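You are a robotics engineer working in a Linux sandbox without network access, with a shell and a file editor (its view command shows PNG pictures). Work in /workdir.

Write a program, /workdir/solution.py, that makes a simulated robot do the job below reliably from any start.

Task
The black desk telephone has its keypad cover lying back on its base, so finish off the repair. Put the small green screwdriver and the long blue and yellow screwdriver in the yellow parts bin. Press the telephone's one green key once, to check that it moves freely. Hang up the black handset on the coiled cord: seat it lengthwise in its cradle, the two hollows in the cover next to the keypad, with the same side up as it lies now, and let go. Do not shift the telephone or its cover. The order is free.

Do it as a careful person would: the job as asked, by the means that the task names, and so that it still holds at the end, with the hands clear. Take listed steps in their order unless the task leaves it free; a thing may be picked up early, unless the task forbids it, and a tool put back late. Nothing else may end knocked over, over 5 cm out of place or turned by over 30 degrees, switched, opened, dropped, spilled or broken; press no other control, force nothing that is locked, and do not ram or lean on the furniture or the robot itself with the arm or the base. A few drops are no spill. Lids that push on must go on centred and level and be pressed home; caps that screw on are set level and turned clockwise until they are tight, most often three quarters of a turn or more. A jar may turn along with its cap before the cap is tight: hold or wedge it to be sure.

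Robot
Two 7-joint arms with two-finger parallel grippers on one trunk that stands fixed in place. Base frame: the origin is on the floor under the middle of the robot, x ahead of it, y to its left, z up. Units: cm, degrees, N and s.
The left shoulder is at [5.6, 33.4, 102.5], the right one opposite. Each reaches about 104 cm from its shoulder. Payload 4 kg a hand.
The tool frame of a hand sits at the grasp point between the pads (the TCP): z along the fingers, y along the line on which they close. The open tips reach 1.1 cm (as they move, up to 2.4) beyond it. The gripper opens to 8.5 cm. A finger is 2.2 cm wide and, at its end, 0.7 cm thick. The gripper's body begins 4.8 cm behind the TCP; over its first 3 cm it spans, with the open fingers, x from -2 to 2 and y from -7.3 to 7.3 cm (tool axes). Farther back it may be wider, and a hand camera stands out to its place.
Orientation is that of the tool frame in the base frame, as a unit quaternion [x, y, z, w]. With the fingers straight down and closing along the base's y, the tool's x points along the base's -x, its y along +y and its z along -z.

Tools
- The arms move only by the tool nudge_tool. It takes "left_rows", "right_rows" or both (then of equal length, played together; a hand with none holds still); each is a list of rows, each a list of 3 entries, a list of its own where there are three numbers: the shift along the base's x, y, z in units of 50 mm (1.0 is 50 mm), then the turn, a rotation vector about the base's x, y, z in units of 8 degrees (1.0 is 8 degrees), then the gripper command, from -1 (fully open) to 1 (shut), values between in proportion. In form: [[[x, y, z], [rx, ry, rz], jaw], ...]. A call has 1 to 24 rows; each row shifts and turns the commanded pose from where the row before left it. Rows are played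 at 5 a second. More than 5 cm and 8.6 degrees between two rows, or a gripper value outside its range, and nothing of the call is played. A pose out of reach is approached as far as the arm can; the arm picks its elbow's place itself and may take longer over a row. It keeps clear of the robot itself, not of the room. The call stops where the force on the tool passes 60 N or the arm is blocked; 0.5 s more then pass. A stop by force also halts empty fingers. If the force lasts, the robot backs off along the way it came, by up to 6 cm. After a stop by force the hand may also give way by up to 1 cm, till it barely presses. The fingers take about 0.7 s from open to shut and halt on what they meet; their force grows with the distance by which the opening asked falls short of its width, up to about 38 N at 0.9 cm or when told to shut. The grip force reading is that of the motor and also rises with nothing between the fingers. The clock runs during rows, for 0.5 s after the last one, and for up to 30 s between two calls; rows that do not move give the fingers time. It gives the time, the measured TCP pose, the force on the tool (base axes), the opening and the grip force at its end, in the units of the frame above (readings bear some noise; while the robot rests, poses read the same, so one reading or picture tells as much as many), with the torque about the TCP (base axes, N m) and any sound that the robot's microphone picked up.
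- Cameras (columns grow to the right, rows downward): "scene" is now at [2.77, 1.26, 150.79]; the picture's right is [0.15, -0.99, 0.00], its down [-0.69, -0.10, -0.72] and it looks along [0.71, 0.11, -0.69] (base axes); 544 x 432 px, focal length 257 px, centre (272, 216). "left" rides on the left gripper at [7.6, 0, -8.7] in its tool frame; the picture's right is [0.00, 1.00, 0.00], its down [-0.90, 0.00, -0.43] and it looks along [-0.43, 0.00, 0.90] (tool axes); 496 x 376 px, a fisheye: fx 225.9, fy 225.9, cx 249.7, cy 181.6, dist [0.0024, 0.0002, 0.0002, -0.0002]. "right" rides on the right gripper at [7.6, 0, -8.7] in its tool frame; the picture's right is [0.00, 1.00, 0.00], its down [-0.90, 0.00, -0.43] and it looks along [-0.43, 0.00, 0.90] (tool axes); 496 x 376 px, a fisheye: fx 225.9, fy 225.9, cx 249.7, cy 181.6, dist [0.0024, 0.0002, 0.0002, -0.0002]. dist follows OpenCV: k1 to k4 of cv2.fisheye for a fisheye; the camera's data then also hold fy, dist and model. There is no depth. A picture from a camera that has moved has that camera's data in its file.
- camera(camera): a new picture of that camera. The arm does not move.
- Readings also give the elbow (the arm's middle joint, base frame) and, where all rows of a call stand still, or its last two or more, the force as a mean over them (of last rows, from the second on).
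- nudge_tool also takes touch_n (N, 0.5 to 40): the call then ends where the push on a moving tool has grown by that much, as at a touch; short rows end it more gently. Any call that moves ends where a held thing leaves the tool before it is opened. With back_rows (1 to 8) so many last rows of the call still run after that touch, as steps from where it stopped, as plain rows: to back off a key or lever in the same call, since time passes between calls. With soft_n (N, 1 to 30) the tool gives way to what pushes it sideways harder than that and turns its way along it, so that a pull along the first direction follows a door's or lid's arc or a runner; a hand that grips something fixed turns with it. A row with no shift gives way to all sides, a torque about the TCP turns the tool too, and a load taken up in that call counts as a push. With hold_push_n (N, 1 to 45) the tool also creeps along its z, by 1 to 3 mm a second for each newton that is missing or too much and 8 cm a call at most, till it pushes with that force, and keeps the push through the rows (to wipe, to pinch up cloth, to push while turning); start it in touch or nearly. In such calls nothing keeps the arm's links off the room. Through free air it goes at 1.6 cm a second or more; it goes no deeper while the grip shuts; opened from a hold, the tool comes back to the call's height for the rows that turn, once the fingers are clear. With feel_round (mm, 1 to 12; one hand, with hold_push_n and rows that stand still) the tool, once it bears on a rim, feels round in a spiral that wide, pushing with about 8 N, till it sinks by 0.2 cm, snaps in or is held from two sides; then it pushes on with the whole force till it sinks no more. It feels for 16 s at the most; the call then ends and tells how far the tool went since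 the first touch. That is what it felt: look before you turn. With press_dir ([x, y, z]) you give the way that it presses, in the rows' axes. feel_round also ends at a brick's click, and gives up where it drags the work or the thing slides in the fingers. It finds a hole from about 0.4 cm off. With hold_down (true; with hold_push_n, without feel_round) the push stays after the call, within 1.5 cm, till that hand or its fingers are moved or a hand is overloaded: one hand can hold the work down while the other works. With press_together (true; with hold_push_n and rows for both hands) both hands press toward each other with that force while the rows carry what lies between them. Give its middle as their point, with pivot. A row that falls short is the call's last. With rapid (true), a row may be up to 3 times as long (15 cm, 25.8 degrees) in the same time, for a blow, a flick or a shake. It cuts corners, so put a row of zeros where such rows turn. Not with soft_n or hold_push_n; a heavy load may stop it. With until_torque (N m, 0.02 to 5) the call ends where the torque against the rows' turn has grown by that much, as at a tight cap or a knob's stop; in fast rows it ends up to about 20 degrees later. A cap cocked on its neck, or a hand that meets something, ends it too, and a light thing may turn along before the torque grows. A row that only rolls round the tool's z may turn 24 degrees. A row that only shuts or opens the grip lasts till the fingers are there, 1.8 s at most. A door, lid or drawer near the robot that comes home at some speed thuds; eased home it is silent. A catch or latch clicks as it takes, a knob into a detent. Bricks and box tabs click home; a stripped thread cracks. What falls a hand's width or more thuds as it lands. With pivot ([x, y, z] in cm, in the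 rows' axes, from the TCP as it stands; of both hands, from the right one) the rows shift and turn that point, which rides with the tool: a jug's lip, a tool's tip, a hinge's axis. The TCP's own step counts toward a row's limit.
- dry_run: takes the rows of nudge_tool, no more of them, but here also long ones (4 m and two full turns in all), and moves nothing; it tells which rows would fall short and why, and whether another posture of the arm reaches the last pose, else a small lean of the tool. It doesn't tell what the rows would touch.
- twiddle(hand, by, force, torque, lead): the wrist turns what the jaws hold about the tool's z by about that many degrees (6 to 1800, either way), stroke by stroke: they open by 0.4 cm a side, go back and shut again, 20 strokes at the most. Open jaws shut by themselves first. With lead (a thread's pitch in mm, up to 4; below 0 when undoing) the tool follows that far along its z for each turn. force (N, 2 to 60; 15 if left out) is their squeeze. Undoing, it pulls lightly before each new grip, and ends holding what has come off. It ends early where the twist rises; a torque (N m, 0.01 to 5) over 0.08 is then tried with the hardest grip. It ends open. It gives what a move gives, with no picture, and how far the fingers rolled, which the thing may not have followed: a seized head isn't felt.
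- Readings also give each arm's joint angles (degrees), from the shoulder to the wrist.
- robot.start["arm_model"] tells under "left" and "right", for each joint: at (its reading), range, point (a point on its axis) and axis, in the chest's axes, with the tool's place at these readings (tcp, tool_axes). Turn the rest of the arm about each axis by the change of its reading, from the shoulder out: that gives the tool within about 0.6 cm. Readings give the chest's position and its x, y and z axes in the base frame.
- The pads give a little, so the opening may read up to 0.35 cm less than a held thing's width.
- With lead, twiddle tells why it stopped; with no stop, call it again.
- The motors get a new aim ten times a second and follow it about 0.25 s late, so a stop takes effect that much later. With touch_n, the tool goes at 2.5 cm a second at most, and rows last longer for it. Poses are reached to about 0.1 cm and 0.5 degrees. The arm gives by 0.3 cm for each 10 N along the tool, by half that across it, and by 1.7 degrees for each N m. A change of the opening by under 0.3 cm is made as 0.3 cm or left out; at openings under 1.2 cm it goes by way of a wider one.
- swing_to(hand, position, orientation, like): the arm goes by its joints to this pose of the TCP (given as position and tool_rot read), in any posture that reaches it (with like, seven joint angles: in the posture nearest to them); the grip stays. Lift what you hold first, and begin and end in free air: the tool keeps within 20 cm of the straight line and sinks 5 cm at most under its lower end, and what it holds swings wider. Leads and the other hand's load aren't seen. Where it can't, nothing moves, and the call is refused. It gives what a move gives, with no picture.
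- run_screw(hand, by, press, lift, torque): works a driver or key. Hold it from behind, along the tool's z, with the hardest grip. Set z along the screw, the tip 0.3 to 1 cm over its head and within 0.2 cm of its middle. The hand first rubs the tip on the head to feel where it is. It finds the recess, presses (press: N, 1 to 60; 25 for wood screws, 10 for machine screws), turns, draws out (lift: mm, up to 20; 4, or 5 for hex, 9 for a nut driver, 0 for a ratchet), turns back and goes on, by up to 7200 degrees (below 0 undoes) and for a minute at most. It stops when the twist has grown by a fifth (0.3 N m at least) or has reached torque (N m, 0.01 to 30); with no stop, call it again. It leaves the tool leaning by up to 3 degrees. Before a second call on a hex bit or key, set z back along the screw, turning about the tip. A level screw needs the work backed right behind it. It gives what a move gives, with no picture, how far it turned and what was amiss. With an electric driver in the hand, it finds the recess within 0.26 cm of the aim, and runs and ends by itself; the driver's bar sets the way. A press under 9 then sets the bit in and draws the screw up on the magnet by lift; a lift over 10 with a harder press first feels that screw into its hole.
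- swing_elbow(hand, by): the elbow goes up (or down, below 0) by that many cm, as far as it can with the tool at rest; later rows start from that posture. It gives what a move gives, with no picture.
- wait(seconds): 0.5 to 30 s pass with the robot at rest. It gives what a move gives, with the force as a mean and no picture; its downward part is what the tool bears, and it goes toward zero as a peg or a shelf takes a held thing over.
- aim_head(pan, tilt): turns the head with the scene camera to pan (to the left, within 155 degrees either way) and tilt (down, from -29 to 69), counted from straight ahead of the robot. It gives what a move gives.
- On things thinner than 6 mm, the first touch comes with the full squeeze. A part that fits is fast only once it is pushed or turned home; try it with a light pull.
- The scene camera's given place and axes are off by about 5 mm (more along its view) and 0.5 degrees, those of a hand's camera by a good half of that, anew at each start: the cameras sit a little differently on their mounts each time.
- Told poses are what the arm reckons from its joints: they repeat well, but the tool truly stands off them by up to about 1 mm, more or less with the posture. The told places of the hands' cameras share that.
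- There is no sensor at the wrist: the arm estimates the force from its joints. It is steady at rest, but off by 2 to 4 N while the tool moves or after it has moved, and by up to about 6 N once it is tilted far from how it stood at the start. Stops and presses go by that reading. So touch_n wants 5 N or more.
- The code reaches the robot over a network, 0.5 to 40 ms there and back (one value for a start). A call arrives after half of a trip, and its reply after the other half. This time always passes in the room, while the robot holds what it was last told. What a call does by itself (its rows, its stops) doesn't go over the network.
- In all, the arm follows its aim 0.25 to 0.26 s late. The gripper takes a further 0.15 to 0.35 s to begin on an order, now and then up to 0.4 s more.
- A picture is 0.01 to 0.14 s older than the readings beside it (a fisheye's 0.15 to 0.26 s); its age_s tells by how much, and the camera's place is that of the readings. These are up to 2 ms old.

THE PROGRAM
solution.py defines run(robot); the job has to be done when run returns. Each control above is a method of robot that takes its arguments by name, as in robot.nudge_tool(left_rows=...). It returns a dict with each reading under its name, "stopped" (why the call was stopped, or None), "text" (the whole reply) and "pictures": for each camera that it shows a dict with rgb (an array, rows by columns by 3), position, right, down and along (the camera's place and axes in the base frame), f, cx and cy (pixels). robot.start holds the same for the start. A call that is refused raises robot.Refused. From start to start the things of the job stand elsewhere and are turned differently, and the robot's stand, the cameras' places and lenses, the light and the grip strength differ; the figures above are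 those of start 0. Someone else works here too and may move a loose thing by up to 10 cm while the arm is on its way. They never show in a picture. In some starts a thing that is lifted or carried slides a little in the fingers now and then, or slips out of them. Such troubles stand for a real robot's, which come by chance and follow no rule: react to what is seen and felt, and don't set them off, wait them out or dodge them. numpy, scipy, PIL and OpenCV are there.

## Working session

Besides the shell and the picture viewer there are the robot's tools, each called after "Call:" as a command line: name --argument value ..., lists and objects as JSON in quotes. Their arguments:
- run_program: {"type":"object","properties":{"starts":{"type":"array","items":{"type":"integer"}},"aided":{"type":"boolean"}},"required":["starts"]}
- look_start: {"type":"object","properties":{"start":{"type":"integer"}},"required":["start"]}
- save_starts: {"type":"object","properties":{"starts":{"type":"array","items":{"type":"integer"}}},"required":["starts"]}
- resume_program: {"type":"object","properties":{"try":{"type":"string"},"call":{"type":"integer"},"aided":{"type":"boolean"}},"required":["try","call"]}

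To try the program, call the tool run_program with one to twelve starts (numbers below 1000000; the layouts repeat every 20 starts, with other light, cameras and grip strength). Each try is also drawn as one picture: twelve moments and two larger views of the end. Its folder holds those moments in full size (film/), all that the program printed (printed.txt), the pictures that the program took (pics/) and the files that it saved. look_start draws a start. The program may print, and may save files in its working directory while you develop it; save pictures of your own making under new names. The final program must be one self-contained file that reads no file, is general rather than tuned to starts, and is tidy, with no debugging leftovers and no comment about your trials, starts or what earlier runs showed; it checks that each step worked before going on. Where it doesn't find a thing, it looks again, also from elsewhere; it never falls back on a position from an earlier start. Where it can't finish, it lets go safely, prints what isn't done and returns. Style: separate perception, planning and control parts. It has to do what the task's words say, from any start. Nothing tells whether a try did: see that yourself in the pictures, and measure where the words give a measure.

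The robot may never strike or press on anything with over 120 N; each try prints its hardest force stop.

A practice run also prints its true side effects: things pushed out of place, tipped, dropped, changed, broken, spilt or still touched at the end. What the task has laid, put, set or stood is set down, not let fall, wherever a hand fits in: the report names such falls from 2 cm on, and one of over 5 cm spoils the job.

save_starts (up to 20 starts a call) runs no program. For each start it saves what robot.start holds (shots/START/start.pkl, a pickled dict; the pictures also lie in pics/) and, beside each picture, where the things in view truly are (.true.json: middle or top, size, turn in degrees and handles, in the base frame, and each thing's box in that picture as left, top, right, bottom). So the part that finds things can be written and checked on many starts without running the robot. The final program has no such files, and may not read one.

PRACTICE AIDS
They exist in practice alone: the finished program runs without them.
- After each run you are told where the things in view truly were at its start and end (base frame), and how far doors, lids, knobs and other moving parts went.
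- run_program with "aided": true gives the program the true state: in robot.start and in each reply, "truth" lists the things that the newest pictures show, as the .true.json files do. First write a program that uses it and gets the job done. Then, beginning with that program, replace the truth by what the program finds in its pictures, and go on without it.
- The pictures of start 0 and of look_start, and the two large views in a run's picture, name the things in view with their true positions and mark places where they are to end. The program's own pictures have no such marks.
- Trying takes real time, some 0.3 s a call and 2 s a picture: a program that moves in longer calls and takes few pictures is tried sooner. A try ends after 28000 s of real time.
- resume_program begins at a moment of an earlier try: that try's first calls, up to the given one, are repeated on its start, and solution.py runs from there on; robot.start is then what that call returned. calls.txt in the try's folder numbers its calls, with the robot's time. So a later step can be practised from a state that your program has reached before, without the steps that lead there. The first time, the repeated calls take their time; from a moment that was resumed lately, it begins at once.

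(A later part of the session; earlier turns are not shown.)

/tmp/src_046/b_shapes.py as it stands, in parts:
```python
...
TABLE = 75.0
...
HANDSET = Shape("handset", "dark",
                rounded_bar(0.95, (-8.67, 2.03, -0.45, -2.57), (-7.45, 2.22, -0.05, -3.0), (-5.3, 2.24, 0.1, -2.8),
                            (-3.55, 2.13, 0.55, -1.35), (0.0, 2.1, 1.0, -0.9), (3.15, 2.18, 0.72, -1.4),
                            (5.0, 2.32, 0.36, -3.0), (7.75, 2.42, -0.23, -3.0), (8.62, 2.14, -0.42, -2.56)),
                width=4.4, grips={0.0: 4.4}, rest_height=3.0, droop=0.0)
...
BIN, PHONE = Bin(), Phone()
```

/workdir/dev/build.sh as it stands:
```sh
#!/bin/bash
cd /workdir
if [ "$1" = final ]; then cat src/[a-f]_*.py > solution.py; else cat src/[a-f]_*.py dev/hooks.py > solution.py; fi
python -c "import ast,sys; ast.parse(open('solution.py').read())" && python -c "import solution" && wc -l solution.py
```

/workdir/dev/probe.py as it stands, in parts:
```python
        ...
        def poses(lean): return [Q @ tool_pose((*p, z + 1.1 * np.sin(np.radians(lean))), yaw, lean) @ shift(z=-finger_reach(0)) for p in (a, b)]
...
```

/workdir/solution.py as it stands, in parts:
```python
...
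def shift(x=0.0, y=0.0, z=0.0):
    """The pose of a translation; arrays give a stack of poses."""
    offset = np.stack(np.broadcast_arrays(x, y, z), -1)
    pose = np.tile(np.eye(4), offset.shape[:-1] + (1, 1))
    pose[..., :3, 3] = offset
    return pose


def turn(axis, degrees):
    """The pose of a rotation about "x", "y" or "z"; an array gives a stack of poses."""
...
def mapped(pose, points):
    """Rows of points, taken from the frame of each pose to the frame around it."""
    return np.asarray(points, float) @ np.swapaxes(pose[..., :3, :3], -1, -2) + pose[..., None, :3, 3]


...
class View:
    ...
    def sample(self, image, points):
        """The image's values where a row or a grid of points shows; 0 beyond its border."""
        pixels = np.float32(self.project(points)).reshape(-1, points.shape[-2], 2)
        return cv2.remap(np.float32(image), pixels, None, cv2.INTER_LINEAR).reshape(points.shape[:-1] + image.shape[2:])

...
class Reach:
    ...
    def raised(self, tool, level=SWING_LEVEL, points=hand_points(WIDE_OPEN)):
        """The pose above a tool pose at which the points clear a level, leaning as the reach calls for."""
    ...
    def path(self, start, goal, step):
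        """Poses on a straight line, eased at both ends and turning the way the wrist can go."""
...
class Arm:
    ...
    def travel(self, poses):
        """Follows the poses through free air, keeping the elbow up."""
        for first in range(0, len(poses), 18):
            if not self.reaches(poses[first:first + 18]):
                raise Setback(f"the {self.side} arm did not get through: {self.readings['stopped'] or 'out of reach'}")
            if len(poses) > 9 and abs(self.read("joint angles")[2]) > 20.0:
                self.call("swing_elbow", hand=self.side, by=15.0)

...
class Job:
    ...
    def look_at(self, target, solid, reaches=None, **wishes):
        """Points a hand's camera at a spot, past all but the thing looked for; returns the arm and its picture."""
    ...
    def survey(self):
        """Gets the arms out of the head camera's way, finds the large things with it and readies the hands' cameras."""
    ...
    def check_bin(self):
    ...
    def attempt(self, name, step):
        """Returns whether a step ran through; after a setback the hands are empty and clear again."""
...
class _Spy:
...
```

```bash
cd /workdir && cat src/d_planning.py
```

```text
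# ======================================================================================
# Planning: pure geometry, from the poses of things to poses of the hands
# ======================================================================================

APPROACH = 8.0  # from this height a hand goes straight down onto the table
OVER_RIM = BIN.HEIGHT + 1.3  # and from this one into the bin
SWING_LEVEL = TABLE + 19.0  # empty hands travel above this
RELEASE_GAP, NARROW_GAP = 1.6, 0.8  # by how much the fingers open to let go, in the open and in a tight place
DEEPEST_BITE = 1.5
SHARES = np.linspace(0.0, 1.0, 5)  # of a way along the table, at which it is checked


def penalty(margin, wanted, least=0.0):
    """0 for an ample margin, rising to 1 at the least one and infinite below that."""
    return np.where(margin < least, np.inf, np.clip((wanted - margin) / (wanted - least), 0, None) ** 2)


def lowest(poses, points):
    return (poses[..., 2, :3] @ points.T).min(-1) + poses[..., 2, 3]


class Reach:
    """An arm's postures with the elbow at its highest."""
    UPPER_ARM, FOREARM, HAND, LONGEST = 42.08, 31.43, 30.95, 72.8

    def __init__(self, side, shoulder):
        self.side, self.shoulder = side, np.asarray(shoulder, float)

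    def solve(self, tool):
        """The joint angles as for a right arm, and the distance from shoulder to wrist."""
        wrist = origin(tool) - self.HAND * tool[..., :3, 2] - self.shoulder
        distance = norm(wrist, axis=-1)
        azimuth = np.degrees(np.arctan2(wrist[..., 1], wrist[..., 0]))
        bend = np.arccos(np.clip((distance ** 2 - self.UPPER_ARM ** 2 - self.FOREARM ** 2)
                                 / (2 * self.UPPER_ARM * self.FOREARM), -1, 1))
        lift = np.arccos(wrist[..., 2] / distance) - np.arctan2(
            self.FOREARM * np.sin(bend), self.UPPER_ARM + self.FOREARM * np.cos(bend))
        rest = turn("y", -np.degrees(lift + bend)) @ turn("z", -azimuth) @ tool @ turn("z", 180.0)
        wrist_angles = (-np.arctan2(rest[..., 1, 2], rest[..., 0, 2]), np.arccos(np.clip(rest[..., 2, 2], -1, 1)),
                        -np.arctan2(rest[..., 2, 1], -rest[..., 2, 0]))
        return np.degrees(np.stack([np.radians(azimuth), lift, 0 * lift, bend, *wrist_angles], -1)), distance

    def joints(self, tool):
        sign = 1 if self.side == "right" else -1
        return self.solve(tool)[0] * (sign, 1, sign, 1, sign, 1, sign)

    def strain(self, tool):
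        """How near the poses are to the arm's limits; infinite beyond them."""
        joints, distance = self.solve(tool)
        inward = joints[..., 0] * (1 if self.side == "right" else -1)
        return (penalty(self.LONGEST - distance, 2.0) + penalty(distance - 35.0, 5.0) + penalty(58.0 - inward, 8.0)
                + penalty(113.0 - joints[..., 5], 6.0) + penalty(joints[..., 5] - 20.0, 15.0)
                + penalty(100.0 - np.abs(joints[..., 4]), 20.0) + penalty(166.0 - np.abs(joints[..., 6]), 15.0))

    def strain_from_above(self, tool, height=APPROACH):
        return np.maximum(self.strain(tool), self.strain(shift(z=height) @ tool))

    def outward(self, point):
        return np.degrees(np.arctan2(point[1] - self.shoulder[1], point[0] - self.shoulder[0]))

    def raised(self, tool, level=SWING_LEVEL, points=hand_points(WIDE_OPEN)):
        """The pose above a tool pose at which the points clear a level, leaning as the reach calls for."""
        leans = np.arange(-20.0, 41.0, 2.0)
        frame = shift(*origin(tool)) @ turn("z", self.outward(origin(tool)))
        options = frame @ turn("y", -leans) @ inv(frame) @ tool
        options = shift(z=np.maximum(level - lowest(options, points), 0)) @ options
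        excess = np.maximum(self.solve(options)[1] - self.LONGEST, 0)
        return options[np.argmin(np.minimum(self.strain(options), 8.0) + excess + np.abs(leans) / 20)]

    def tilt_and_spin(self, tool):
        """An orientation as a tilt from the vertical and a spin that counts the wrist's winding."""
        across = np.cross((0, 0, -1), tool[:3, 2])
        tilt = across / max(norm(across), 1e-9) * np.arccos(np.clip(-tool[2, 2], -1, 1))
        spin = heading(Rotation.from_rotvec(-tilt).as_matrix() @ tool[:3, :3])
        wound = self.solve(tool)[0][[0, 4, 6]].sum()
        return np.r_[np.degrees(tilt), wound + wrapped(spin - wound)]

    def path(self, start, goal, step):
        """Poses on a straight line, eased at both ends and turning the way the wrist can go."""
        a, b = (np.r_[origin(pose), self.tilt_and_spin(pose)] for pose in (start, goal))
        if apart(start, goal)[1] < 20:
            b[6] = a[6] + wrapped(b[6] - a[6])
        strides = max(norm(b[:3] - a[:3]) / step, (norm(b[3:6] - a[3:6]) + abs(b[6] - a[6])) / 7.0)
        shares = np.linspace(0, 1, int(1.3 * strides) + 2)
        shares -= 0.3 * np.sin(2 * np.pi * shares) / (2 * np.pi)
        return np.array([twist(v[:6]) @ tool_pose((0, 0, 0), v[6]) for v in a + np.outer(shares, b - a)])


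class Obstacles:
    """What stands on the table: the known things as boxes, and the clutter; of the bin, it may be the inside."""

    def __init__(self, scene, *left_out, inside_bin=False, clutter_weight=1.0):
        self.firm, self.light = [], []
        for solid, pose in scene.poses.items():
            for low, high in () if solid in left_out else BIN.walls if solid is BIN and inside_bin else solid.boxes:
                box = (inv(pose @ shift(*np.add(low, high) / 2)), np.subtract(high, low) / 2)
                (self.light if isinstance(solid, Screwdriver) else self.firm).append(box)
        self.clutter, self.clutter_weight = scene.clutter, clutter_weight

    def gap(self, points, boxes=None):
        """The least distance to the boxes, for each set of points."""
        least = np.full(points.shape[:-2], np.inf)
        for frame, size in self.firm + self.light if boxes is None else boxes:
            beyond = np.abs(mapped(frame, points)) - size
            distance = norm(np.maximum(beyond, 0), axis=-1) + np.minimum(beyond.max(-1), 0)
            least = np.minimum(least, distance.min(-1))
        return least

    def let_slide(self, shape, ways):
        """Whether a thing gets along each way, a row of poses, without being pressed against a firm thing."""
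        balls = np.vstack(shape.parts)
        room = (self.gap(mapped(ways, balls[:, :3])[..., None, :], self.firm) - balls[:, 3]).min(-1)
        return room.min(-1) >= np.minimum(room[..., 0] - 0.1, 0.4)

    def cost(self, points):
        """Infinite where the points touch a firm thing; a screwdriver or the clutter may be brushed at a price.

        That price grows with the height, for a tall thing is easily tipped.
        """
        price = self.clutter_weight * np.interp(points[..., 2] - TABLE, (1.5, 3.0), (0.15, 1.5))
        return (2 * penalty(self.gap(points, self.firm), 1.0, 0.1)
                + 4 * penalty(self.gap(points, self.light), 1.0, -1.5)
                + (price * penalty(self.clutter.gap(points), 1.2)).sum(-1))


# ---- looking and pressing ----


def plan_view(reaches, parked, target, obstacles, distance=30.0, swivel=0.0):
    """A hand and a pose, above the swing level, from which its camera looks steeply down at a point."""
    best = (np.inf, None, None)
    around, lean, roll = combinations(np.arange(-90, 91, 15), np.arange(10, 71, 5), np.arange(-30, 31, 10))
    for reach in reaches:
        cameras = tool_pose(target, reach.outward(target) + around, lean, roll) @ CAMERA_MOUNT
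        cameras[:, :3, 3] = target - distance * cameras[:, :3, 2]
        tools = cameras @ inv(CAMERA_MOUNT)
        tools[:, 2, 3] += np.maximum(SWING_LEVEL - lowest(tools, hand_points(WIDE_OPEN)), 0)
        sight_lines = np.linspace(target + (0, 0, 1), origin(tools @ CAMERA_MOUNT), 12, axis=1)
        slant = np.degrees(np.arccos(np.clip(-cameras[:, 2, 2], -1, 1)))
        cost = (reach.strain(tools) + (slant / 25) ** 2 + np.abs(around - swivel) / 45 + np.abs(roll) / 100
                + np.clip(3.0 - obstacles.gap(sight_lines), 0, 6) + 0.6 * (reach.side in parked))
        if cost.min() < best[0]:
            best = (cost.min(), reach.side, tools[np.argmin(cost)])
    return best[1:]


def plan_search(scene, solid):
    """Spots to look at for a thing: where it was last seen, then from there outward over the bench."""
    fixed = [origin(scene.poses[thing])[:2] for thing in (PHONE, BIN) if thing in scene.poses]
    middle = np.mean(fixed, 0) if fixed else np.array(WORK_AREA[:2])
    spots = [middle + offset for offset in itertools.product((0, 17, -17), repeat=2)]
    if solid in scene.poses:
        last = middle_of(solid, scene.poses[solid])[:2]
        spots = [last] + sorted(spots, key=lambda spot: norm(spot - last))
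    return [np.r_[spot, TABLE] for spot in spots]


def plan_press(phone, reaches, obstacles):
    """A hand and its pose, in the green key's frame, with one corner of the shut fingertips on that key."""
    yaw, lean, roll = combinations(np.arange(0, 360, 15), (20, -20), (20, -20))
    tools = tool_pose((0, 0, 0), yaw, lean, roll)
    tips = np.stack(combinations(np.linspace(-1.1, 1.1, 15), np.linspace(-0.75, 0.75, 11), finger_reach(0)), -1)
    tips = mapped(tools, tips)
    corner = tips[np.arange(len(tools)), tips[..., 2].argmin(1)]
    tools, tips = shift(*-corner.T) @ tools, tips - corner[:, None]

    # The rest of the fingertips must stay above the cover and well above the other keys.
    keys = PHONE.KEYS - (*PHONE.KEYS[0, :2], 0, 0)
    beyond = (np.abs(tips[..., None, :2] - keys[:, :2]) - keys[:, 2:] / 2).max(-1)
    over_cover = np.where(beyond[..., 0] > 0, tips[..., 2], np.inf).min(1)
    over_keys = np.where(beyond[..., 1:].min(-1) < 0.3, tips[..., 2], np.inf).min(1)
    cost = penalty(over_cover, 0.35, 0.1) + 2 * penalty(over_keys, 2.5 * PHONE.KEY_TRAVEL, PHONE.KEY_TRAVEL)

    placed = phone @ PHONE.GREEN_KEY @ tools
    cost += obstacles.cost(mapped(placed, hand_points(0.0)))
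    costs = np.array([cost + reach.strain_from_above(placed) + reach.solve(placed)[1] / 100 for reach in reaches])
    hand, best = np.unravel_index(np.argmin(costs), costs.shape)
    return (reaches[hand].side, tools[best]) if np.isfinite(costs.min()) else (None, None)


# ---- taking ----


def lowered(tools, opening, floor, most):
    """The poses moved along the fingers till the hand meets the floor at this opening, but no further than most."""
    room = (lowest(tools, hand_points(opening)) - floor) / -tools[..., 2, 2]
    return tools @ shift(z=np.minimum(room, most))


def entering(tools, width, opening, floor):
    """The poses at which fingers at this opening come as far down as they can of what they will when shut."""
    return lowered(tools, opening, floor, finger_reach(width) - finger_reach(opening))


def higher_pad(tools, opening):
    """How far down the higher of the two pads comes."""
    corners = mapped(tools, mirrored(finger_outline(opening)[:1]))[..., 2]
    return np.maximum(corners[..., :2].min(-1), corners[..., 2:].min(-1))


@dataclass
class Grasp:
    """A way to take a thing; hold is the thing's pose in the tool's frame once the fingers are shut on width."""
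    side: str
    tool: np.ndarray
    opening: float
    width: float
    floor: float
    hold: np.ndarray
    style: tuple
    cost: float

    @property
    def on_shaft(self):
        return self.width < 1.0

    def entering(self, opening):
        return entering(self.tool, self.width, opening, self.floor)


# Pairs of how far the hand stands off the thing's middle, and the gap at the nearer pad.
PLAIN_FIT = [(0.0, 0.7)]
WIDE_FITS = [(0.0, 1.3), (0.0, 0.8)]
TIGHT_FITS = PLAIN_FIT + [(0.0, 0.4)] + [(off * sign, 0.45) for off in (0.6, 1.2, 1.8, 2.4, 3.0) for sign in (1, -1)]


def plan_grasps(shape, pose, reaches, obstacles, fits, rolls=(0, 4, -4, 8, -8, 14, -14), rise=APPROACH):
    """The best grasp of each style (hand, place on the thing, camera's side, lean)."""
    best, floor = {}, origin(pose)[2] - shape.rest_height
    flip, lean, roll = combinations((0, 180), np.arange(-42, 43, 6), rolls)
    along = turn("z", heading(pose))
    tilted = along @ turn("x", roll) @ turn("z", flip) @ tool_pose((0, 0, 0), 0, lean)
    for (grip, width), (off, slack) in itertools.product(shape.grips.items(), fits):
        opening = width + 2 * (abs(off) + slack)
        *_, pushed = way = shift(*np.outer(off * along[:3, 1], SHARES)) @ pose
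        if opening > WIDE_OPEN or (off and not obstacles.let_slide(shape, way)):
            continue
        spot = origin(pushed @ shift(grip))
        tips_on_spot = shift(*spot) @ tilted @ shift(z=-finger_reach(width))
        tools = lowered(tips_on_spot, width + 0.6, floor, DEEPEST_BITE)
        entries = entering(tools, width, opening, floor)
        bite = (inv(tips_on_spot) @ tools)[:, 2, 3] + 0.6 * np.abs(np.tan(np.radians(lean)))
        cost = (3 * penalty(bite, 1.2, 0.1) + penalty(spot[2] - higher_pad(entries, opening), 0.2, -0.4)
                + 0.27 * abs(grip - next(iter(shape.grips))) / shape.width + 5 * penalty(width, 1.5)
                + 0.4 * (lean / 30) ** 2 + 0.1 * (roll / 10) ** 2 + 0.4 * abs(off) + (fits[0][1] - slack))
        strains = [reach.strain_from_above(tools, rise) for reach in reaches]
        usable = np.isfinite(cost + np.min(strains, 0))
        closing = np.linspace(opening, width, 1 + int(opening - width))
        cost[usable] += np.max([obstacles.cost(mapped(entering(tools[usable], width, gap, floor), hand_points(gap)))
                                for gap in closing], 0)
        for reach, strain in zip(reaches, strains):
            for k in np.flatnonzero(np.isfinite(cost + strain)):
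                style = (reach.side, grip, int(flip[k]), int(lean[k]))
                if style not in best or cost[k] + strain[k] < best[style].cost:
                    best[style] = Grasp(reach.side, tools[k], opening, width, floor, inv(tools[k]) @ pushed,
                                        style, cost[k] + strain[k])
    return list(best.values())


def plan_taking(scene, shape, reaches):
    """The grasps for a thing where it lies now."""
    pose = scene.poses[shape]
    if scene.in_bin(shape):
        walls = Obstacles(scene, shape, inside_bin=True)
        return plan_grasps(shape, pose, reaches, walls, TIGHT_FITS[:6], np.arange(-24, 25, 2), OVER_RIM)
    if shape is HANDSET:
        # The fingertips stay above the small things around the handset.
        obstacles = Obstacles(scene, shape, PHONE if scene.on_phone(shape) else None, clutter_weight=0.0)
        return plan_grasps(shape, pose, reaches, obstacles, WIDE_FITS, (0,))
    return plan_grasps(shape, pose, reaches, Obstacles(scene, shape), TIGHT_FITS)


def cramped(scene, shape, poses, obstacles):
    """The cost of a screwdriver lying in each pose: for being close to other things, or to the table's edge."""
    rods, radii = mapped(poses, shape.rod[:, :3]), shape.rod[:, 3]
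    room = np.minimum(scene.clutter.gap(rods + (0, 0, 1.5)), obstacles.gap(rods[..., None, :])) - radii
    return 2 * penalty(room, 1.0 + 1.5 * radii, -1.5).sum(1) + 4 * (~scene.over_table(rods)).mean(1)


def cost_of_taking(shape, pose, reaches, obstacles):
    lying = shape.lying(*origin(pose)[:2], heading(pose))
    return min((grasp.cost for grasp in plan_grasps(shape, lying, reaches, obstacles, PLAIN_FIT)), default=np.inf)


def cheapest_of_each(groups, cost):
    """For each group, the index of its member with the least cost, if that is finite."""
    return [np.argmin(np.where(groups == group, cost, np.inf)) for group in np.unique(groups[np.isfinite(cost)])]


def plan_drag(scene, shape, grasp, reach):
    """Where to draw a screwdriver that lies under something or is only held by its shaft; None if it can be lifted."""
    obstacles, radii, taken = Obstacles(scene, shape), shape.rod[:, 3], grasp.tool @ grasp.hold
    overhung = scene.clutter.gap(mapped(taken, shape.rod[:, :3]) + (0, 0, 2.5)) < np.minimum(radii + 0.2, 1.0)
    if scene.in_bin(shape) or not (overhung.any() or grasp.on_shaft):
        return None
    x, y, yaw = combinations(np.arange(-12.0, 12.1, 2.0), np.arange(-5.0, 5.1, 0.5), np.arange(-24, 25, 4))
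    frame = shift(*origin(grasp.tool)) @ turn("z", heading(taken))
    ways = (frame @ shift(np.outer(x, SHARES), np.outer(y, SHARES), 0.3) @ turn("z", np.outer(yaw, SHARES))
            @ inv(frame) @ grasp.tool)
    tools, things = ways[:, -1], ways[:, -1] @ grasp.hold
    off_things = obstacles.gap(mapped(things, shape.rod[:, :3])[..., None, :]) - radii
    cost = (cramped(scene, shape, things, obstacles) + penalty(off_things.min(1), 1.0, 0.2)
            + reach.strain_from_above(tools) + 0.1 * np.hypot(x, y) + 0.01 * np.abs(yaw))
    cost[~obstacles.let_slide(shape, ways @ grasp.hold)] = np.inf
    usable = np.isfinite(cost)
    cost[usable] += obstacles.cost(mapped(ways[usable, 2::2], hand_points(grasp.width + NARROW_GAP))).max(1)
    best = min(cheapest_of_each(x, cost), default=None,
               key=lambda k: cost[k] + 2 * min(cost_of_taking(shape, things[k], [reach], obstacles), 8.0))
    return grasp.tool if best is None else tools[best]


@dataclass
class Push:
    """A stroke of the shut fingertips from a pose, which shifts a screwdriver as much as the hand."""
    cost: float = np.inf
    side: str = None
    start: np.ndarray = None
    stroke: np.ndarray = None


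def plan_push(scene, shape, reaches):
    """The best push, on either end of its handle, that gets a screwdriver to where fingers fit around it."""
    pose, hand = scene.poses[shape], hand_points(0.0)
    obstacles, telephone = Obstacles(scene, shape), Obstacles(scene, BIN, HANDSET, BLUE, GREEN)
    length, veer = combinations(np.outer((1, -1), np.arange(5.0, 18.0, 3.0)), np.arange(-6, 7, 2))
    along = turn("z", heading(pose) + veer)[:, None]
    ways = along @ shift(np.linspace(0.0, length, 11).T) @ inv(along)
    cost = cramped(scene, shape, ways[:, -1] @ pose, obstacles) + 0.2 * np.abs(length) + 0.4 * np.abs(veer)
    cost[~obstacles.let_slide(shape, ways @ pose)] = np.inf

    # The fingertips' lower edge starts behind the cap, or over the shaft in front of the handle.
    (rear, *_), (front, *_) = shape.boxes[0]
    behind, in_front = mapped(pose, [(rear - 1.5, 0.0, -0.4), (front + 1.5, 0.0, shape.shaft[0, 3] + 0.1)])
    yaw, lean, roll, aside = combinations((90, -90), np.arange(-36, 37, 6), np.arange(-24, 25, 8), (-0.9, 0.0, 0.9))
    tips = tool_pose((0, 0, 0), heading(pose) + yaw, lean, roll) @ shift(aside, 0.0, -finger_reach(0.0))
    best = Push()
    for k in cheapest_of_each(length, cost):
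        starts = shift(*(behind if length[k] > 0 else in_front)) @ tips
        lift = np.maximum(TABLE + 0.1 - lowest(starts, hand), 0.75 * np.abs(np.sin(np.radians(roll))))
        tools = ways[k][:, None] @ shift(z=lift) @ starts
        points = mapped(tools, hand)
        # The telephone slides too easily for a touch to be felt, so the stroke keeps well off it.
        passing = obstacles.cost(points) + 2 * penalty(telephone.gap(points), 1.0, 0.5)
        totals = (cost[k] + 2 * cost_of_taking(shape, ways[k, -1] @ pose, reaches, obstacles) + 4 * lift
                  + passing.max(0) + np.abs(aside) + 0.4 * (lean / 30) ** 2)
        for reach in reaches:
            strained = totals + reach.strain_from_above(tools).max(0)
            if strained.min() < best.cost:
                best = Push(strained.min(), reach.side, tools[0, np.argmin(strained)], ways[k, -1])
    return best


def choose_grasp(grasps, onward_cost):
    """The grasp that is cheapest together with what follows it, and that total."""
    best, least = None, np.inf
    for grasp in sorted(grasps, key=lambda grasp: grasp.cost):
        if grasp.cost < least and (total := grasp.cost + onward_cost(grasp)) < least:
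            best, least = grasp, total
    return best, least


# ---- carrying and laying down ----


def way_up(scene, shape, pose):
    """The shift that lifts a lying thing clear; in the bin, it has to pass the ledge of the back wall."""
    if not scene.over(BIN, middle_of(shape, pose)):
        return shift(z=APPROACH)
    bin_pose, balls = scene.poses[BIN], np.vstack(shape.parts)
    overhang = (mapped(inv(bin_pose) @ pose, balls[:, :3])[:, 1] + balls[:, 3]).max() - BIN.LEDGE_Y
    return shift(*(-max(overhang + 0.7, 0.0) * bin_pose[:3, 1])) @ shift(z=OVER_RIM)


def plan_carry(reach, start, goal, points, obstacles):
    """The lowest way from start to goal on which the points of hand and load pass over everything."""
    for level in TABLE + np.arange(Clutter.HEIGHT + 1.0, OVER_RIM + 3.0, 0.5):
        ends = [pose if lowest(pose, points) > level else reach.raised(pose, level, points) for pose in (start, goal)]
        poses = reach.path(*ends, 2.5)
        poses[:, 2, 3] += np.maximum(level - lowest(poses, points), 0)
        if obstacles.gap(mapped(poses, points)).min() > 1.0:
            break
    return poses


def laid_down(shape, grasp, yaw, roll, floor):
    """Poses of a held screwdriver and of the tool, as low over a floor as the opening hand allows, and costs."""
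    upright = grasp.hold @ turn("x", np.degrees(np.arctan2(grasp.hold[2, 1], -grasp.hold[2, 2])))
    things = shape.lying(0, 0, yaw, floor) @ turn("x", roll)
    tools = things @ inv(upright)
    hand = np.vstack([hand_points(grasp.width), hand_points(grasp.width + RELEASE_GAP)])
    drop = np.maximum(floor + 0.15 - lowest(tools, hand), 0.1)
    return shift(z=drop) @ things, shift(z=drop) @ tools, penalty(1.3 - drop, 1.1) + 0.2 * (roll / 20) ** 2


@dataclass
class Placement:
    """Where the tool lets go of a thing, where that then lies, and from where the tool comes down."""
    cost: float = np.inf
    tool: np.ndarray = None
    thing: np.ndarray = None
    above: np.ndarray = None


def plan_into_bin(scene, shape, grasp, reach, near=None):
    """The best placement in the bin, clear of its walls and, as far as may be, of the other screwdriver."""
    bin_pose, other = scene.poses[BIN], GREEN if shape is BLUE else BLUE
    yaw, roll = combinations(np.arange(0, 360, 4), np.arange(-30, 31, 5))
    things, tools, cost = laid_down(shape, grasp, yaw, roll, BIN.FLOOR)
    rod, hand = shape.rod, hand_points(grasp.width + RELEASE_GAP)
    radius = np.r_[rod[:, 3], np.zeros(len(hand))]
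    x, y, z = np.moveaxis(np.concatenate([mapped(things, rod[:, :3]), mapped(tools, hand)], 1), -1, 0)

    # The range of shifts in the bin's frame that keep the screwdriver and the hand off the walls.
    inside, wall = z < OVER_RIM, BIN.INNER_X + 0.02 * z - radius
    left, right = np.where(inside, -wall - x, -np.inf).max(1), np.where(inside, wall - x, np.inf).min(1)
    behind_front = inside & ((z < BIN.FRONT_HEIGHT + 1.0) | (np.abs(x + (left + right)[:, None] / 2) > 4.0))
    front = np.where(behind_front, radius - BIN.INNER_Y - y, -np.inf).max(1)
    back = np.where(inside, np.where(radius > 0, BIN.INNER_Y - radius, BIN.LEDGE_Y) - y, np.inf).min(1)
    spare_x, spare_y = np.minimum((right - left) / 2, 1.2), np.minimum((back - front) / 2, 1.2)
    cost = cost + 3 * penalty(spare_x, 1.0, 0.2) + 3 * penalty(spare_y, 0.9, 0.2)

    k, share_x, share_y = combinations(np.flatnonzero(np.isfinite(cost)), (0, 0.5, 1), (0, 0.5, 1))
    if not len(k):
        return Placement()
    spots = shift((left + spare_x)[k] + share_x * (right - left - 2 * spare_x)[k],
                  (front + spare_y)[k] + share_y * (back - front - 2 * spare_y)[k])
    things, tools = bin_pose @ spots @ things[k], bin_pose @ spots @ tools[k]
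    cost = cost[k] + reach.strain_from_above(tools, OVER_RIM)
    if scene.in_bin(other):
        fingertips = mirrored(finger_outline(grasp.width + RELEASE_GAP)[1:2])
        low = np.concatenate([mapped(things, rod[:, :3]), mapped(tools, fingertips)], 1)
        centres, radii = mapped(scene.poses[other], other.rod[:, :3]), other.rod[:, 3]
        gaps = norm(low[:, :, None, :2] - centres[:, :2], axis=-1).min(1) - radii
        cost += (3 * (0.3 + radii) * penalty(gaps, 1.8, -1.5)).max(1)
    elif shape is GREEN:
        # The long screwdriver will need the middle of the bin.
        off_middle = norm((mapped(things, rod[:, :3]) - origin(bin_pose))[..., :2], axis=-1) - rod[:, 3]
        cost += 1.5 * penalty(off_middle.min(1), 4.5, -1.0)
    if near is not None:
        cost += 0.03 * norm(origin(tools) - origin(near), axis=1) + 0.6 * rotation_of(inv(near) @ tools).magnitude()
    best = np.argmin(cost)
    return Placement(cost[best], tools[best], things[best], way_up(scene, shape, things[best]) @ tools[best])


def plan_onto_table(scene, shape, grasp, reach, onward_cost):
    """The best placement on the bare table near the bin, counting what it costs to go on from there."""
    obstacles, anchor = Obstacles(scene), origin(scene.poses[BIN]) * (1, 1, 0)
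    yaw, roll = combinations(np.arange(0, 360, 15), (0, 10, -10, 20, -20))
    things, tools, cost = laid_down(shape, grasp, yaw, roll, TABLE)
    spots = plane_grid(shift(*anchor[:2]), 36.0, 2.0).reshape(-1, 3)
    spots = spots[(scene.clutter.room(spots) > 1.0) & scene.over_table(spots)]
    spot, k = combinations(np.arange(len(spots)), np.flatnonzero(np.isfinite(cost)))
    things, tools = shift(*spots[spot].T) @ things[k], shift(*spots[spot].T) @ tools[k]
    handles, shafts = mapped(things, shape.body[::4, :3]), mapped(things, shape.shaft[::4, :3])
    cost = (cost[k] + reach.strain_from_above(tools) + 0.02 * norm(spots[spot] - anchor, axis=1)
            + penalty((scene.clutter.room(handles) * scene.over_table(handles)).min(1), 4.0, 2.0)
            + penalty(scene.clutter.room(shafts).min(1), 1.5, 0.2))
    best = Placement()
    for way in np.unique(yaw):
        options = np.flatnonzero((yaw[k] == way) & np.isfinite(cost))
        if not len(options):
            continue
        points = np.concatenate([mapped(things[options], shape.edges),
                                 mapped(tools[options], hand_points(grasp.width + RELEASE_GAP))], 1)
        totals = cost[options] + obstacles.cost(points) + 2 * penalty(obstacles.gap(points), 3.0, 1.0)
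        option, total = options[np.argmin(totals)], totals.min()
        lying = shape.lying(*origin(things[option])[:2], way)
        if total < best.cost and (total := total + onward_cost(lying)) < best.cost:
            best = Placement(total, tools[option], lying, shift(z=APPROACH) @ tools[option])
    return best


def plan_onto_cradle(grasp, reach, phone, obstacles):
    """The handset's placement; its cord's end has to swing round on the side away from the keys."""
    thing = phone @ PHONE.CRADLE
    tool = thing @ inv(grasp.hold)
    spin = reach.tilt_and_spin(tool)[3] - reach.tilt_and_spin(grasp.tool)[3]
    proper_spin = heading(PHONE.CRADLE) - heading(inv(phone) @ grasp.tool @ grasp.hold)
    hand = mapped(tool, hand_points(grasp.width + RELEASE_GAP))
    cost = reach.strain_from_above(tool) + obstacles.cost(hand) + 10.0 * (abs(spin - proper_spin) > 180.0)
    return Placement(cost, tool, thing, shift(z=APPROACH) @ tool)
```

```bash
cd /workdir && grep -n "CRADLE" src/b_shapes.py && cat > dev/cordexp.py <<'E'


# ---- development only: how the handset's way bears on what its cord sweeps ----
from PIL import Image as _Image
def _shot(job, name):
    P = job.scene.poses[PHONE]
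    _, v = job.look_at(mapped(P, [(-19, -1, 0)])[0], HANDSET, [job.arms["left"].reach], distance=25.0)
    xs, ys = np.meshgrid(np.arange(-26, -10, 0.04), np.arange(7, -9, -0.04))
    _Image.fromarray(np.uint8(np.clip(v.sample(v.rgb, mapped(P, np.stack([xs, ys, 0 * xs + 0.1], -1))) / 1.3, 0, 1) * 255)).save(name)
def run(robot):
    robot = _Spy(robot)
    job = Job(robot); job.survey(); job.check_bin()
    name, ways = CASES[int(round(robot.start["head pan, tilt"][0] * 10))]
    print(name)
    _shot(job, "before.png")
    global plan_carry
    old, first = plan_carry, [True]
    def new(reach, start, goal, points, obstacles):
        if not first: return old(reach, start, goal, points, obstacles)
        first.pop()
        P, load = job.scene.poses[PHONE], job.load
        for x, y, level, yaw in ways:
            tool = reach.raised(P @ shift(x, y, 3.0) @ turn("z", yaw) @ inv(load.grasp.hold), TABLE + level, points)
            load.arm.travel(reach.path(load.arm.aim, tool, 2.5)[1:])
            robot.camera(camera="scene")
        return old(reach, load.arm.aim, goal, points, obstacles)
    plan_carry = new
    job.attempt("hang up", job.hang_up)
    _shot(job, "after.png")
E
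cat > dev/cases.py <<'E'
CASES = {-20: ("plain 22", [(-26, 2, 22, -59), (-23, 1.3, 22, -10), (-20, 0.7, 22, 40), (-16.5, 0, 22, 90)]),
         69: ("lead 27", [(-26, 2, 15, -59), (-18, 0, 27, -59), (-17, 0, 27, 15), (-16.5, 0, 27, 90)]),
         59: ("lead 17", [(-26, 2, 17, -59), (-16.5, -4, 17, -59), (-16.5, -4, 17, 15), (-16.5, -4, 17, 90)]),
         19: ("lead 22", [(-26, 2, 22, -59), (-16.5, -4, 22, -59), (-16.5, -4, 22, 15), (-16.5, -4, 22, 90)]),
         102: ("lag 20 front", [(-26, 2, 20, -59), (-26, -2, 20, 0), (-24, -7, 20, 50), (-16.5, -10, 20, 90)])}
E
dev/build.sh && cat dev/cases.py dev/cordexp.py >> solution.py && python -c "import solution"; cat dev/ba.py
```

```text
197:    CRADLE = shift(-5.3, -1.15, 2.8) @ turn("x", 5.0) @ turn("z", 90.0) @ shift(z=HANDSET.rest_height)
2061 solution.py
import sys, numpy as np
from PIL import Image, ImageDraw
cols=[]
for run in sys.argv[1:]:
    col=[]
    for n in ('before','after'):
        im=Image.open(f'{run}/{n}.png').convert('RGB'); d=ImageDraw.Draw(im)
        for x in range(-24,-10,2): d.text(((x+26)/0.04,12),'|%d'%x,fill=(200,0,0))
        for y in range(-8,6,2): d.text((2,(7-y)/0.04-9),'_%d'%y,fill=(200,0,0))
        for x,y in ((-20.8,1.9),(-19.0,-1.1)):
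            u,w=(x+26)/0.04,(7-y)/0.04; d.ellipse([u-25,w-25,u+25,w+25],outline=(0,200,0))
        d.text((2,0),run[5:]+' '+n+' '+open(run+'/printed.txt').readline().strip(),fill=(0,0,255)); col.append(np.array(im))
    cols.append(np.vstack(col))
Image.fromarray(np.hstack(cols)).save('/tmp/m.png')
```

Call:
run_program --starts '[2,6,8,11,12]' --aided true

```text
start 2: the program ran to its end; ended at 165 s after 80 calls; force stops 0; side effects: none; picture: runs/048_start2/film.png
truly, at the start (base frame, cm): green screwdriver middle [69.9, 17.6, 75.6], turned 135.0 degrees; parts bin middle [56.9, 25.8, 81.2], turned -45.0 degrees; blue screwdriver middle [66.0, -14.7, 75.9], turned -141.0 degrees; telephone handset middle [37.2, 10.5, 77.0], turned 166.0 degrees; handset cradle top [49.8, -6.3, 77.7], turned -45.0 degrees; star key middle [49.2, -13.5, 78.2], slid to -0.0 (shut 0.0, open 0.2); zero key middle [50.8, -15.1, 78.2], slid to -0.0 (shut 0.0, open 0.2); coiled cord middle [42.7, 14.0, 75.5]; hash key middle [52.4, -16.7, 78.2], slid to -0.0 (shut 0.0, open 0.2); telephone cover middle [54.4, -9.3, 78.0], turned -45.0 degrees; hook switch middle [54.7, -1.4, 78.6], slid to -0.0 (shut 0.0, open 0.6); telephone base middle [56.1, -7.8, 76.7], turned -46.0 degrees; smartphone middle [66.7, -25.1, 79.5], turned -40.0 degrees; strip of black tape middle [30.6, -2.0, 75.0], turned -45.0 degrees
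truly, at the end (base frame, cm): green screwdriver middle [69.9, 17.6, 75.6], turned 135.0 degrees; parts bin middle [56.9, 25.8, 81.2], turned -45.0 degrees; blue screwdriver middle [66.0, -14.7, 75.9], turned -141.0 degrees; speaker key middle [54.2, -18.4, 78.2], slid to -0.0 (shut 0.0, open 0.2); telephone handset middle [49.7, -6.5, 79.7], turned -45.0 degrees; handset cradle top [49.8, -6.3, 77.7], turned -45.0 degrees; strip of black tape middle [30.6, -2.0, 75.0], turned -45.0 degrees; coiled cord middle [39.8, -8.1, 75.7]; one key middle [53.1, -9.7, 78.7], slid to -0.0 (shut 0.0, open 0.2); mute key middle [54.7, -8.4, 78.8], slid to -0.0 (shut 0.0, open 0.2); four key middle [51.8, -11.0, 78.5], slid to -0.0 (shut 0.0, open 0.2); volume key middle [55.9, -7.2, 79.0], slid to -0.0 (shut 0.0, open 0.2); seven key middle [50.5, -12.3, 78.3], slid to -0.0 (shut 0.0, open 0.2); star key middle [49.2, -13.5, 78.2], slid to -0.0 (shut 0.0, open 0.2); hold key middle [55.9, -9.7, 78.8], slid to -0.0 (shut 0.0, open 0.2); telephone cover middle [54.4, -9.3, 78.0], turned -45.0 degrees
truly, parts that move: star key slides from 0 (shut) to 2 (open) mm: -0 at the start, -0 to -0 on the way, -0 at the end; zero key slides from 0 (shut) to 2 (open) mm: -0 at the start, -0 to -0 on the way, -0 at the end; hash key slides from 0 (shut) to 2 (open) mm: -0 at the start, -0 to -0 on the way, -0 at the end; hook switch slides from 0 (shut) to 6 (open) mm: -0 at the start, -0 to 1.7 on the way, 1.7 at the end; multimeter dial turns from 0 (shut) to 90 (open) degrees: -0 at the start, -0 to -0 on the way, -0 at the end; speaker key slides from 0 (shut) to 2 (open) mm: -0 at the start, -0 to -0 on the way, -0 at the end; hold key slides from 0 (shut) to 2 (open) mm: -0 at the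 start, -0 to -0 on the way, -0 at the end; exit key slides from 0 (shut) to 2 (open) mm: -0 at the start, -0 to -0 on the way, -0 at the end
plain 22

start 6: the program ran to its end; ended at 164 s after 81 calls; force stops 0; side effects: none; picture: runs/048_start6/film.png
truly, at the start (base frame, cm): green screwdriver middle [70.0, 5.5, 75.6], turned -71.0 degrees; parts bin middle [60.4, 22.3, 81.2], turned -45.0 degrees; blue screwdriver middle [69.5, -18.2, 75.9], turned -141.0 degrees; telephone handset middle [40.8, 7.0, 77.0], turned 166.0 degrees; handset cradle top [53.4, -9.8, 77.7], turned -45.0 degrees; telephone cover middle [57.9, -12.8, 78.0], turned -45.0 degrees; strip of black tape middle [34.1, -5.5, 75.0], turned -45.0 degrees; coiled cord middle [46.3, 10.5, 75.5]; telephone base middle [59.6, -11.3, 76.7], turned -46.0 degrees; smartphone middle [70.2, -28.6, 79.5], turned -40.0 degrees
truly, at the end (base frame, cm): green screwdriver middle [70.0, 5.5, 75.6], turned -71.0 degrees; parts bin middle [60.4, 22.3, 81.2], turned -45.0 degrees; blue screwdriver middle [69.5, -18.2, 75.9], turned -141.0 degrees; speaker key middle [57.8, -21.9, 78.2], slid to -0.0 (shut 0.0, open 0.2); telephone handset middle [53.2, -10.1, 79.7], turned -45.0 degrees; handset cradle top [53.4, -9.8, 77.7], turned -45.0 degrees; strip of black tape middle [34.1, -5.5, 75.0], turned -45.0 degrees; coiled cord middle [42.8, -12.9, 75.5]; one key middle [56.7, -13.2, 78.7], slid to -0.0 (shut 0.0, open 0.2); mute key middle [58.2, -12.0, 78.8], slid to -0.0 (shut 0.0, open 0.2); four key middle [55.4, -14.5, 78.5], slid to -0.0 (shut 0.0, open 0.2); volume key middle [59.5, -10.7, 79.0], slid to -0.0 (shut 0.0, open 0.2); seven key middle [54.1,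 -15.8, 78.3], slid to -0.0 (shut 0.0, open 0.2); star key middle [52.8, -17.1, 78.2], slid to -0.0 (shut 0.0, open 0.2); hold key middle [59.5, -13.2, 78.8], slid to -0.0 (shut 0.0, open 0.2); telephone cover middle [57.9, -12.8, 78.0], turned -45.0 degrees
truly, parts that move: glue gun trigger slides from 0 (shut) to 11 (open) mm: -0 at the start, -0 to -0 on the way, -0 at the end; speaker key slides from 0 (shut) to 2 (open) mm: -0 at the start, -0 to -0 on the way, -0 at the end; exit key slides from 0 (shut) to 2 (open) mm: -0 at the start, -0 to -0 on the way, -0 at the end; hold key slides from 0 (shut) to 2 (open) mm: -0 at the start, -0 to -0 on the way, -0 at the end; delete key slides from 0 (shut) to 2 (open) mm: -0 at the start, -0 to -0 on the way, -0 at the end; memory one key slides from 0 (shut) to 2 (open) mm: -0 at the start, -0 to -0 on the way, -0 at the end; volume key slides from 0 (shut) to 2 (open) mm: -0 at the start, -0 to -0 on the way, -0 at the end; mute key slides from 0 (shut) to 2 (open) mm: -0 at the start, -0 to -0 on the way, -0 at the end
lead 27

start 8: the program ran to its end; ended at 164 s after 80 calls; force stops 0; side effects: none; picture: runs/048_start8/film.png
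truly, at the start (base frame, cm): green screwdriver middle [69.3, 7.6, 75.6], turned 33.0 degrees; parts bin middle [56.9, 25.8, 81.2], turned -45.0 degrees; blue screwdriver middle [66.0, -14.7, 75.9], turned -141.0 degrees; speaker key middle [54.2, -18.4, 78.2], slid to -0.0 (shut 0.0, open 0.2); telephone handset middle [37.2, 10.6, 77.0], turned 166.0 degrees; handset cradle top [49.8, -6.3, 77.7], turned -45.0 degrees; star key middle [49.2, -13.5, 78.2], slid to -0.0 (shut 0.0, open 0.2); zero key middle [50.8, -15.1, 78.2], slid to -0.0 (shut 0.0, open 0.2); seven key middle [50.5, -12.2, 78.3], slid to -0.0 (shut 0.0, open 0.2); eight key middle [52.1, -13.8, 78.3], slid to -0.0 (shut 0.0, open 0.2); hash key middle [52.4, -16.7, 78.2], slid to -0.0 (shut 0.0, open 0.2); four key middle [51.8, -10.9, 78.5], slid to -0.0 (shut 0.0, open 0.2); nine key middle [53.7, -15.4, 78.3], slid to -0.0 (shut 0.0, open 0.2); five key middle [53.4, -12.5, 78.5], slid to -0.0 (shut 0.0, open 0.2); one key middle [53.1, -9.7, 78.7], slid to -0.0 (shut 0.0, open 0.2); six key middle [55.0, -14.1, 78.5], slid to -0.0 (shut 0.0, open 0.2)
truly, at the end (base frame, cm): green screwdriver middle [69.3, 7.6, 75.6], turned 33.0 degrees; parts bin middle [56.9, 25.8, 81.2], turned -45.0 degrees; blue screwdriver middle [66.0, -14.7, 75.9], turned -141.0 degrees; speaker key middle [54.2, -18.4, 78.2], slid to -0.0 (shut 0.0, open 0.2); telephone handset middle [49.7, -6.6, 79.7], turned -45.0 degrees; handset cradle top [49.8, -6.3, 77.7], turned -45.0 degrees; strip of black tape middle [30.6, -2.0, 75.0], turned -45.0 degrees; coiled cord middle [39.9, -8.7, 75.8]; one key middle [53.1, -9.7, 78.7], slid to -0.0 (shut 0.0, open 0.2); mute key middle [54.7, -8.4, 78.8], slid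 to -0.0 (shut 0.0, open 0.2); four key middle [51.8, -10.9, 78.5], slid to -0.0 (shut 0.0, open 0.2); volume key middle [55.9, -7.2, 79.0], slid to -0.0 (shut 0.0, open 0.2); seven key middle [50.5, -12.2, 78.3], slid to -0.0 (shut 0.0, open 0.2); star key middle [49.2, -13.5, 78.2], slid to -0.0 (shut 0.0, open 0.2); hold key middle [55.9, -9.6, 78.8], slid to -0.0 (shut 0.0, open 0.2); telephone cover middle [54.4, -9.2, 78.0], turned -45.0 degrees
truly, parts that move: speaker key slides from 0 (shut) to 2 (open) mm: -0 at the start, -0 to -0 on the way, -0 at the end; star key slides from 0 (shut) to 2 (open) mm: -0 at the start, -0 to -0 on the way, -0 at the end; zero key slides from 0 (shut) to 2 (open) mm: -0 at the start, -0 to -0 on the way, -0 at the end; seven key slides from 0 (shut) to 2 (open) mm: -0 at the start, -0 to -0 on the way, -0 at the end; eight key slides from 0 (shut) to 2 (open) mm: -0 at the start, -0 to -0 on the way, -0 at the end; hash key slides from 0 (shut) to 2 (open) mm: -0 at the start, -0 to -0 on the way, -0 at the end; four key slides from 0 (shut) to 2 (open) mm: -0 at the start, -0 to -0 on the way, -0 at the end; nine key slides from 0 (shut) to 2 (open) mm: -0 at the start, -0 to -0 on the way, -0 at the end
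lead 17

start 11: the program ran to its end; ended at 165 s after 81 calls; force stops 0; side effects: none; picture: runs/048_start11/film.png
truly, at the start (base frame, cm): green screwdriver middle [69.9, 6.7, 75.6], turned -155.0 degrees; parts bin middle [56.9, 18.8, 81.2], turned -45.0 degrees; blue screwdriver middle [66.0, -21.7, 75.9], turned -141.0 degrees; telephone handset middle [37.2, 3.5, 77.0], turned 166.0 degrees; handset cradle top [49.8, -13.4, 77.7], turned -45.0 degrees; coiled cord middle [42.7, 7.0, 75.5]; strip of black tape middle [30.6, -9.1, 75.0], turned -45.0 degrees; telephone cover middle [54.4, -16.3, 78.0], turned -45.0 degrees
truly, at the end (base frame, cm): green screwdriver middle [69.9, 6.7, 75.6], turned -155.0 degrees; parts bin middle [56.9, 18.8, 81.2], turned -45.0 degrees; blue screwdriver middle [66.0, -21.7, 75.9], turned -141.0 degrees; speaker key middle [54.2, -25.4, 78.2], slid to -0.0 (shut 0.0, open 0.2); telephone handset middle [49.6, -13.6, 79.7], turned -45.0 degrees; handset cradle top [49.8, -13.4, 77.7], turned -45.0 degrees; strip of black tape middle [30.6, -9.1, 75.0], turned -45.0 degrees; coiled cord middle [39.6, -15.8, 75.6]; one key middle [53.1, -16.7, 78.7], slid to -0.0 (shut 0.0, open 0.2); mute key middle [54.7, -15.5, 78.8], slid to -0.0 (shut 0.0, open 0.2); four key middle [51.8, -18.0, 78.5], slid to -0.0 (shut 0.0, open 0.2); volume key middle [55.9, -14.3, 79.0], slid to -0.0 (shut 0.0, open 0.2); seven key middle [50.5, -19.3, 78.3], slid to -0.0 (shut 0.0, open 0.2); star key middle [49.3, -20.6, 78.2], slid to -0.0 (shut 0.0, open 0.2); hold key middle [55.9, -16.7, 78.8], slid to -0.0 (shut 0.0, open 0.2); telephone cover middle [54.4, -16.3, 78.0], turned -45.0 degrees
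truly, parts that move: glue gun trigger slides from 0 (shut) to 11 (open) mm: -0 at the start, -0 to -0 on the way, -0 at the end; speaker key slides from 0 (shut) to 2 (open) mm: -0 at the start, -0 to -0 on the way, -0 at the end; hold key slides from 0 (shut) to 2 (open) mm: -0 at the start, -0 to -0 on the way, -0 at the end; memory one key slides from 0 (shut) to 2 (open) mm: -0 at the start, -0 to -0 on the way, -0 at the end; two key slides from 0 (shut) to 2 (open) mm: -0 at the start, -0 to -0 on the way, -0 at the end; mute key slides from 0 (shut) to 2 (open) mm: -0 at the start, -0 to -0 on the way, -0 at the end; exit key slides from 0 (shut) to 2 (open) mm: -0 at the start, -0 to -0 on the way, -0 at the end; three key slides from 0 (shut) to 2 (open) mm: -0 at the start, -0 to -0 on the way, -0 at the end
lead 22

start 12: the program ran to its end; ended at 164 s after 80 calls; force stops 0; side effects: none; picture: runs/048_start12/film.png
truly, at the start (base frame, cm): green screwdriver middle [71.0, 12.3, 75.6], turned 95.0 degrees; parts bin middle [60.5, 22.3, 81.2], turned -45.0 degrees; blue screwdriver middle [69.5, -18.2, 75.9], turned -141.0 degrees; telephone handset middle [40.8, 7.0, 77.0], turned 166.0 degrees; handset cradle top [53.4, -9.9, 77.7], turned -45.0 degrees; telephone cover middle [57.9, -12.8, 78.0], turned -45.0 degrees; strip of black tape middle [34.1, -5.6, 75.0], turned -45.0 degrees; telephone base middle [59.6, -11.3, 76.7], turned -46.0 degrees
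truly, at the end (base frame, cm): green screwdriver middle [71.0, 12.3, 75.6], turned 95.0 degrees; parts bin middle [60.5, 22.3, 81.2], turned -45.0 degrees; blue screwdriver middle [69.5, -18.2, 75.9], turned -141.0 degrees; speaker key middle [57.7, -21.9, 78.2], slid to -0.0 (shut 0.0, open 0.2); telephone handset middle [53.2, -10.3, 79.7], turned -45.0 degrees; handset cradle top [53.4, -9.9, 77.7], turned -45.0 degrees; strip of black tape middle [34.1, -5.6, 75.0], turned -45.0 degrees; coiled cord middle [42.7, -12.7, 75.4]; one key middle [56.7, -13.2, 78.7], slid to -0.0 (shut 0.0, open 0.2); mute key middle [58.2, -12.0, 78.8], slid to -0.0 (shut 0.0, open 0.2); four key middle [55.4, -14.5, 78.5], slid to -0.0 (shut 0.0, open 0.2); volume key middle [59.5, -10.8, 79.0], slid to -0.0 (shut 0.0, open 0.2); seven key middle [54.1, -15.8, 78.3], slid to -0.0 (shut 0.0, open 0.2); star key middle [52.8, -17.1, 78.2], slid to -0.0 (shut 0.0, open 0.2); hold key middle [59.5, -13.2, 78.8], slid to -0.0 (shut 0.0, open 0.2); telephone cover middle [57.9, -12.8, 78.0], turned -45.0 degrees
truly, parts that move: multimeter dial turns from 0 (shut) to 90 (open) degrees: -0 at the start, -0 to -0 on the way, -0 at the end; glue gun trigger slides from 0 (shut) to 11 (open) mm: -0 at the start, -0 to -0 on the way, -0 at the end; speaker key slides from 0 (shut) to 2 (open) mm: -0 at the start, -0 to -0 on the way, -0 at the end; two key slides from 0 (shut) to 2 (open) mm: -0 at the start, -0 to -0 on the way, -0 at the end; hold key slides from 0 (shut) to 2 (open) mm: -0 at the start, -0 to -0 on the way, -0 at the end; one key slides from 0 (shut) to 2 (open) mm: -0 at the start, -0 to -0 on the way, -0 at the end; mute key slides from 0 (shut) to 2 (open) mm: -0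 at the start, -0 to -0 on the way, -0 at the end; memory one key slides from 0 (shut) to 2 (open) mm: -0 at the start, -0 to -0 on the way, -0 at the end
lag 20 front
```

```bash
cd /workdir && python dev/ba.py runs/048_start2 runs/048_start6 runs/048_start8 runs/048_start11 runs/048_start12
```

```text
(no output)
```

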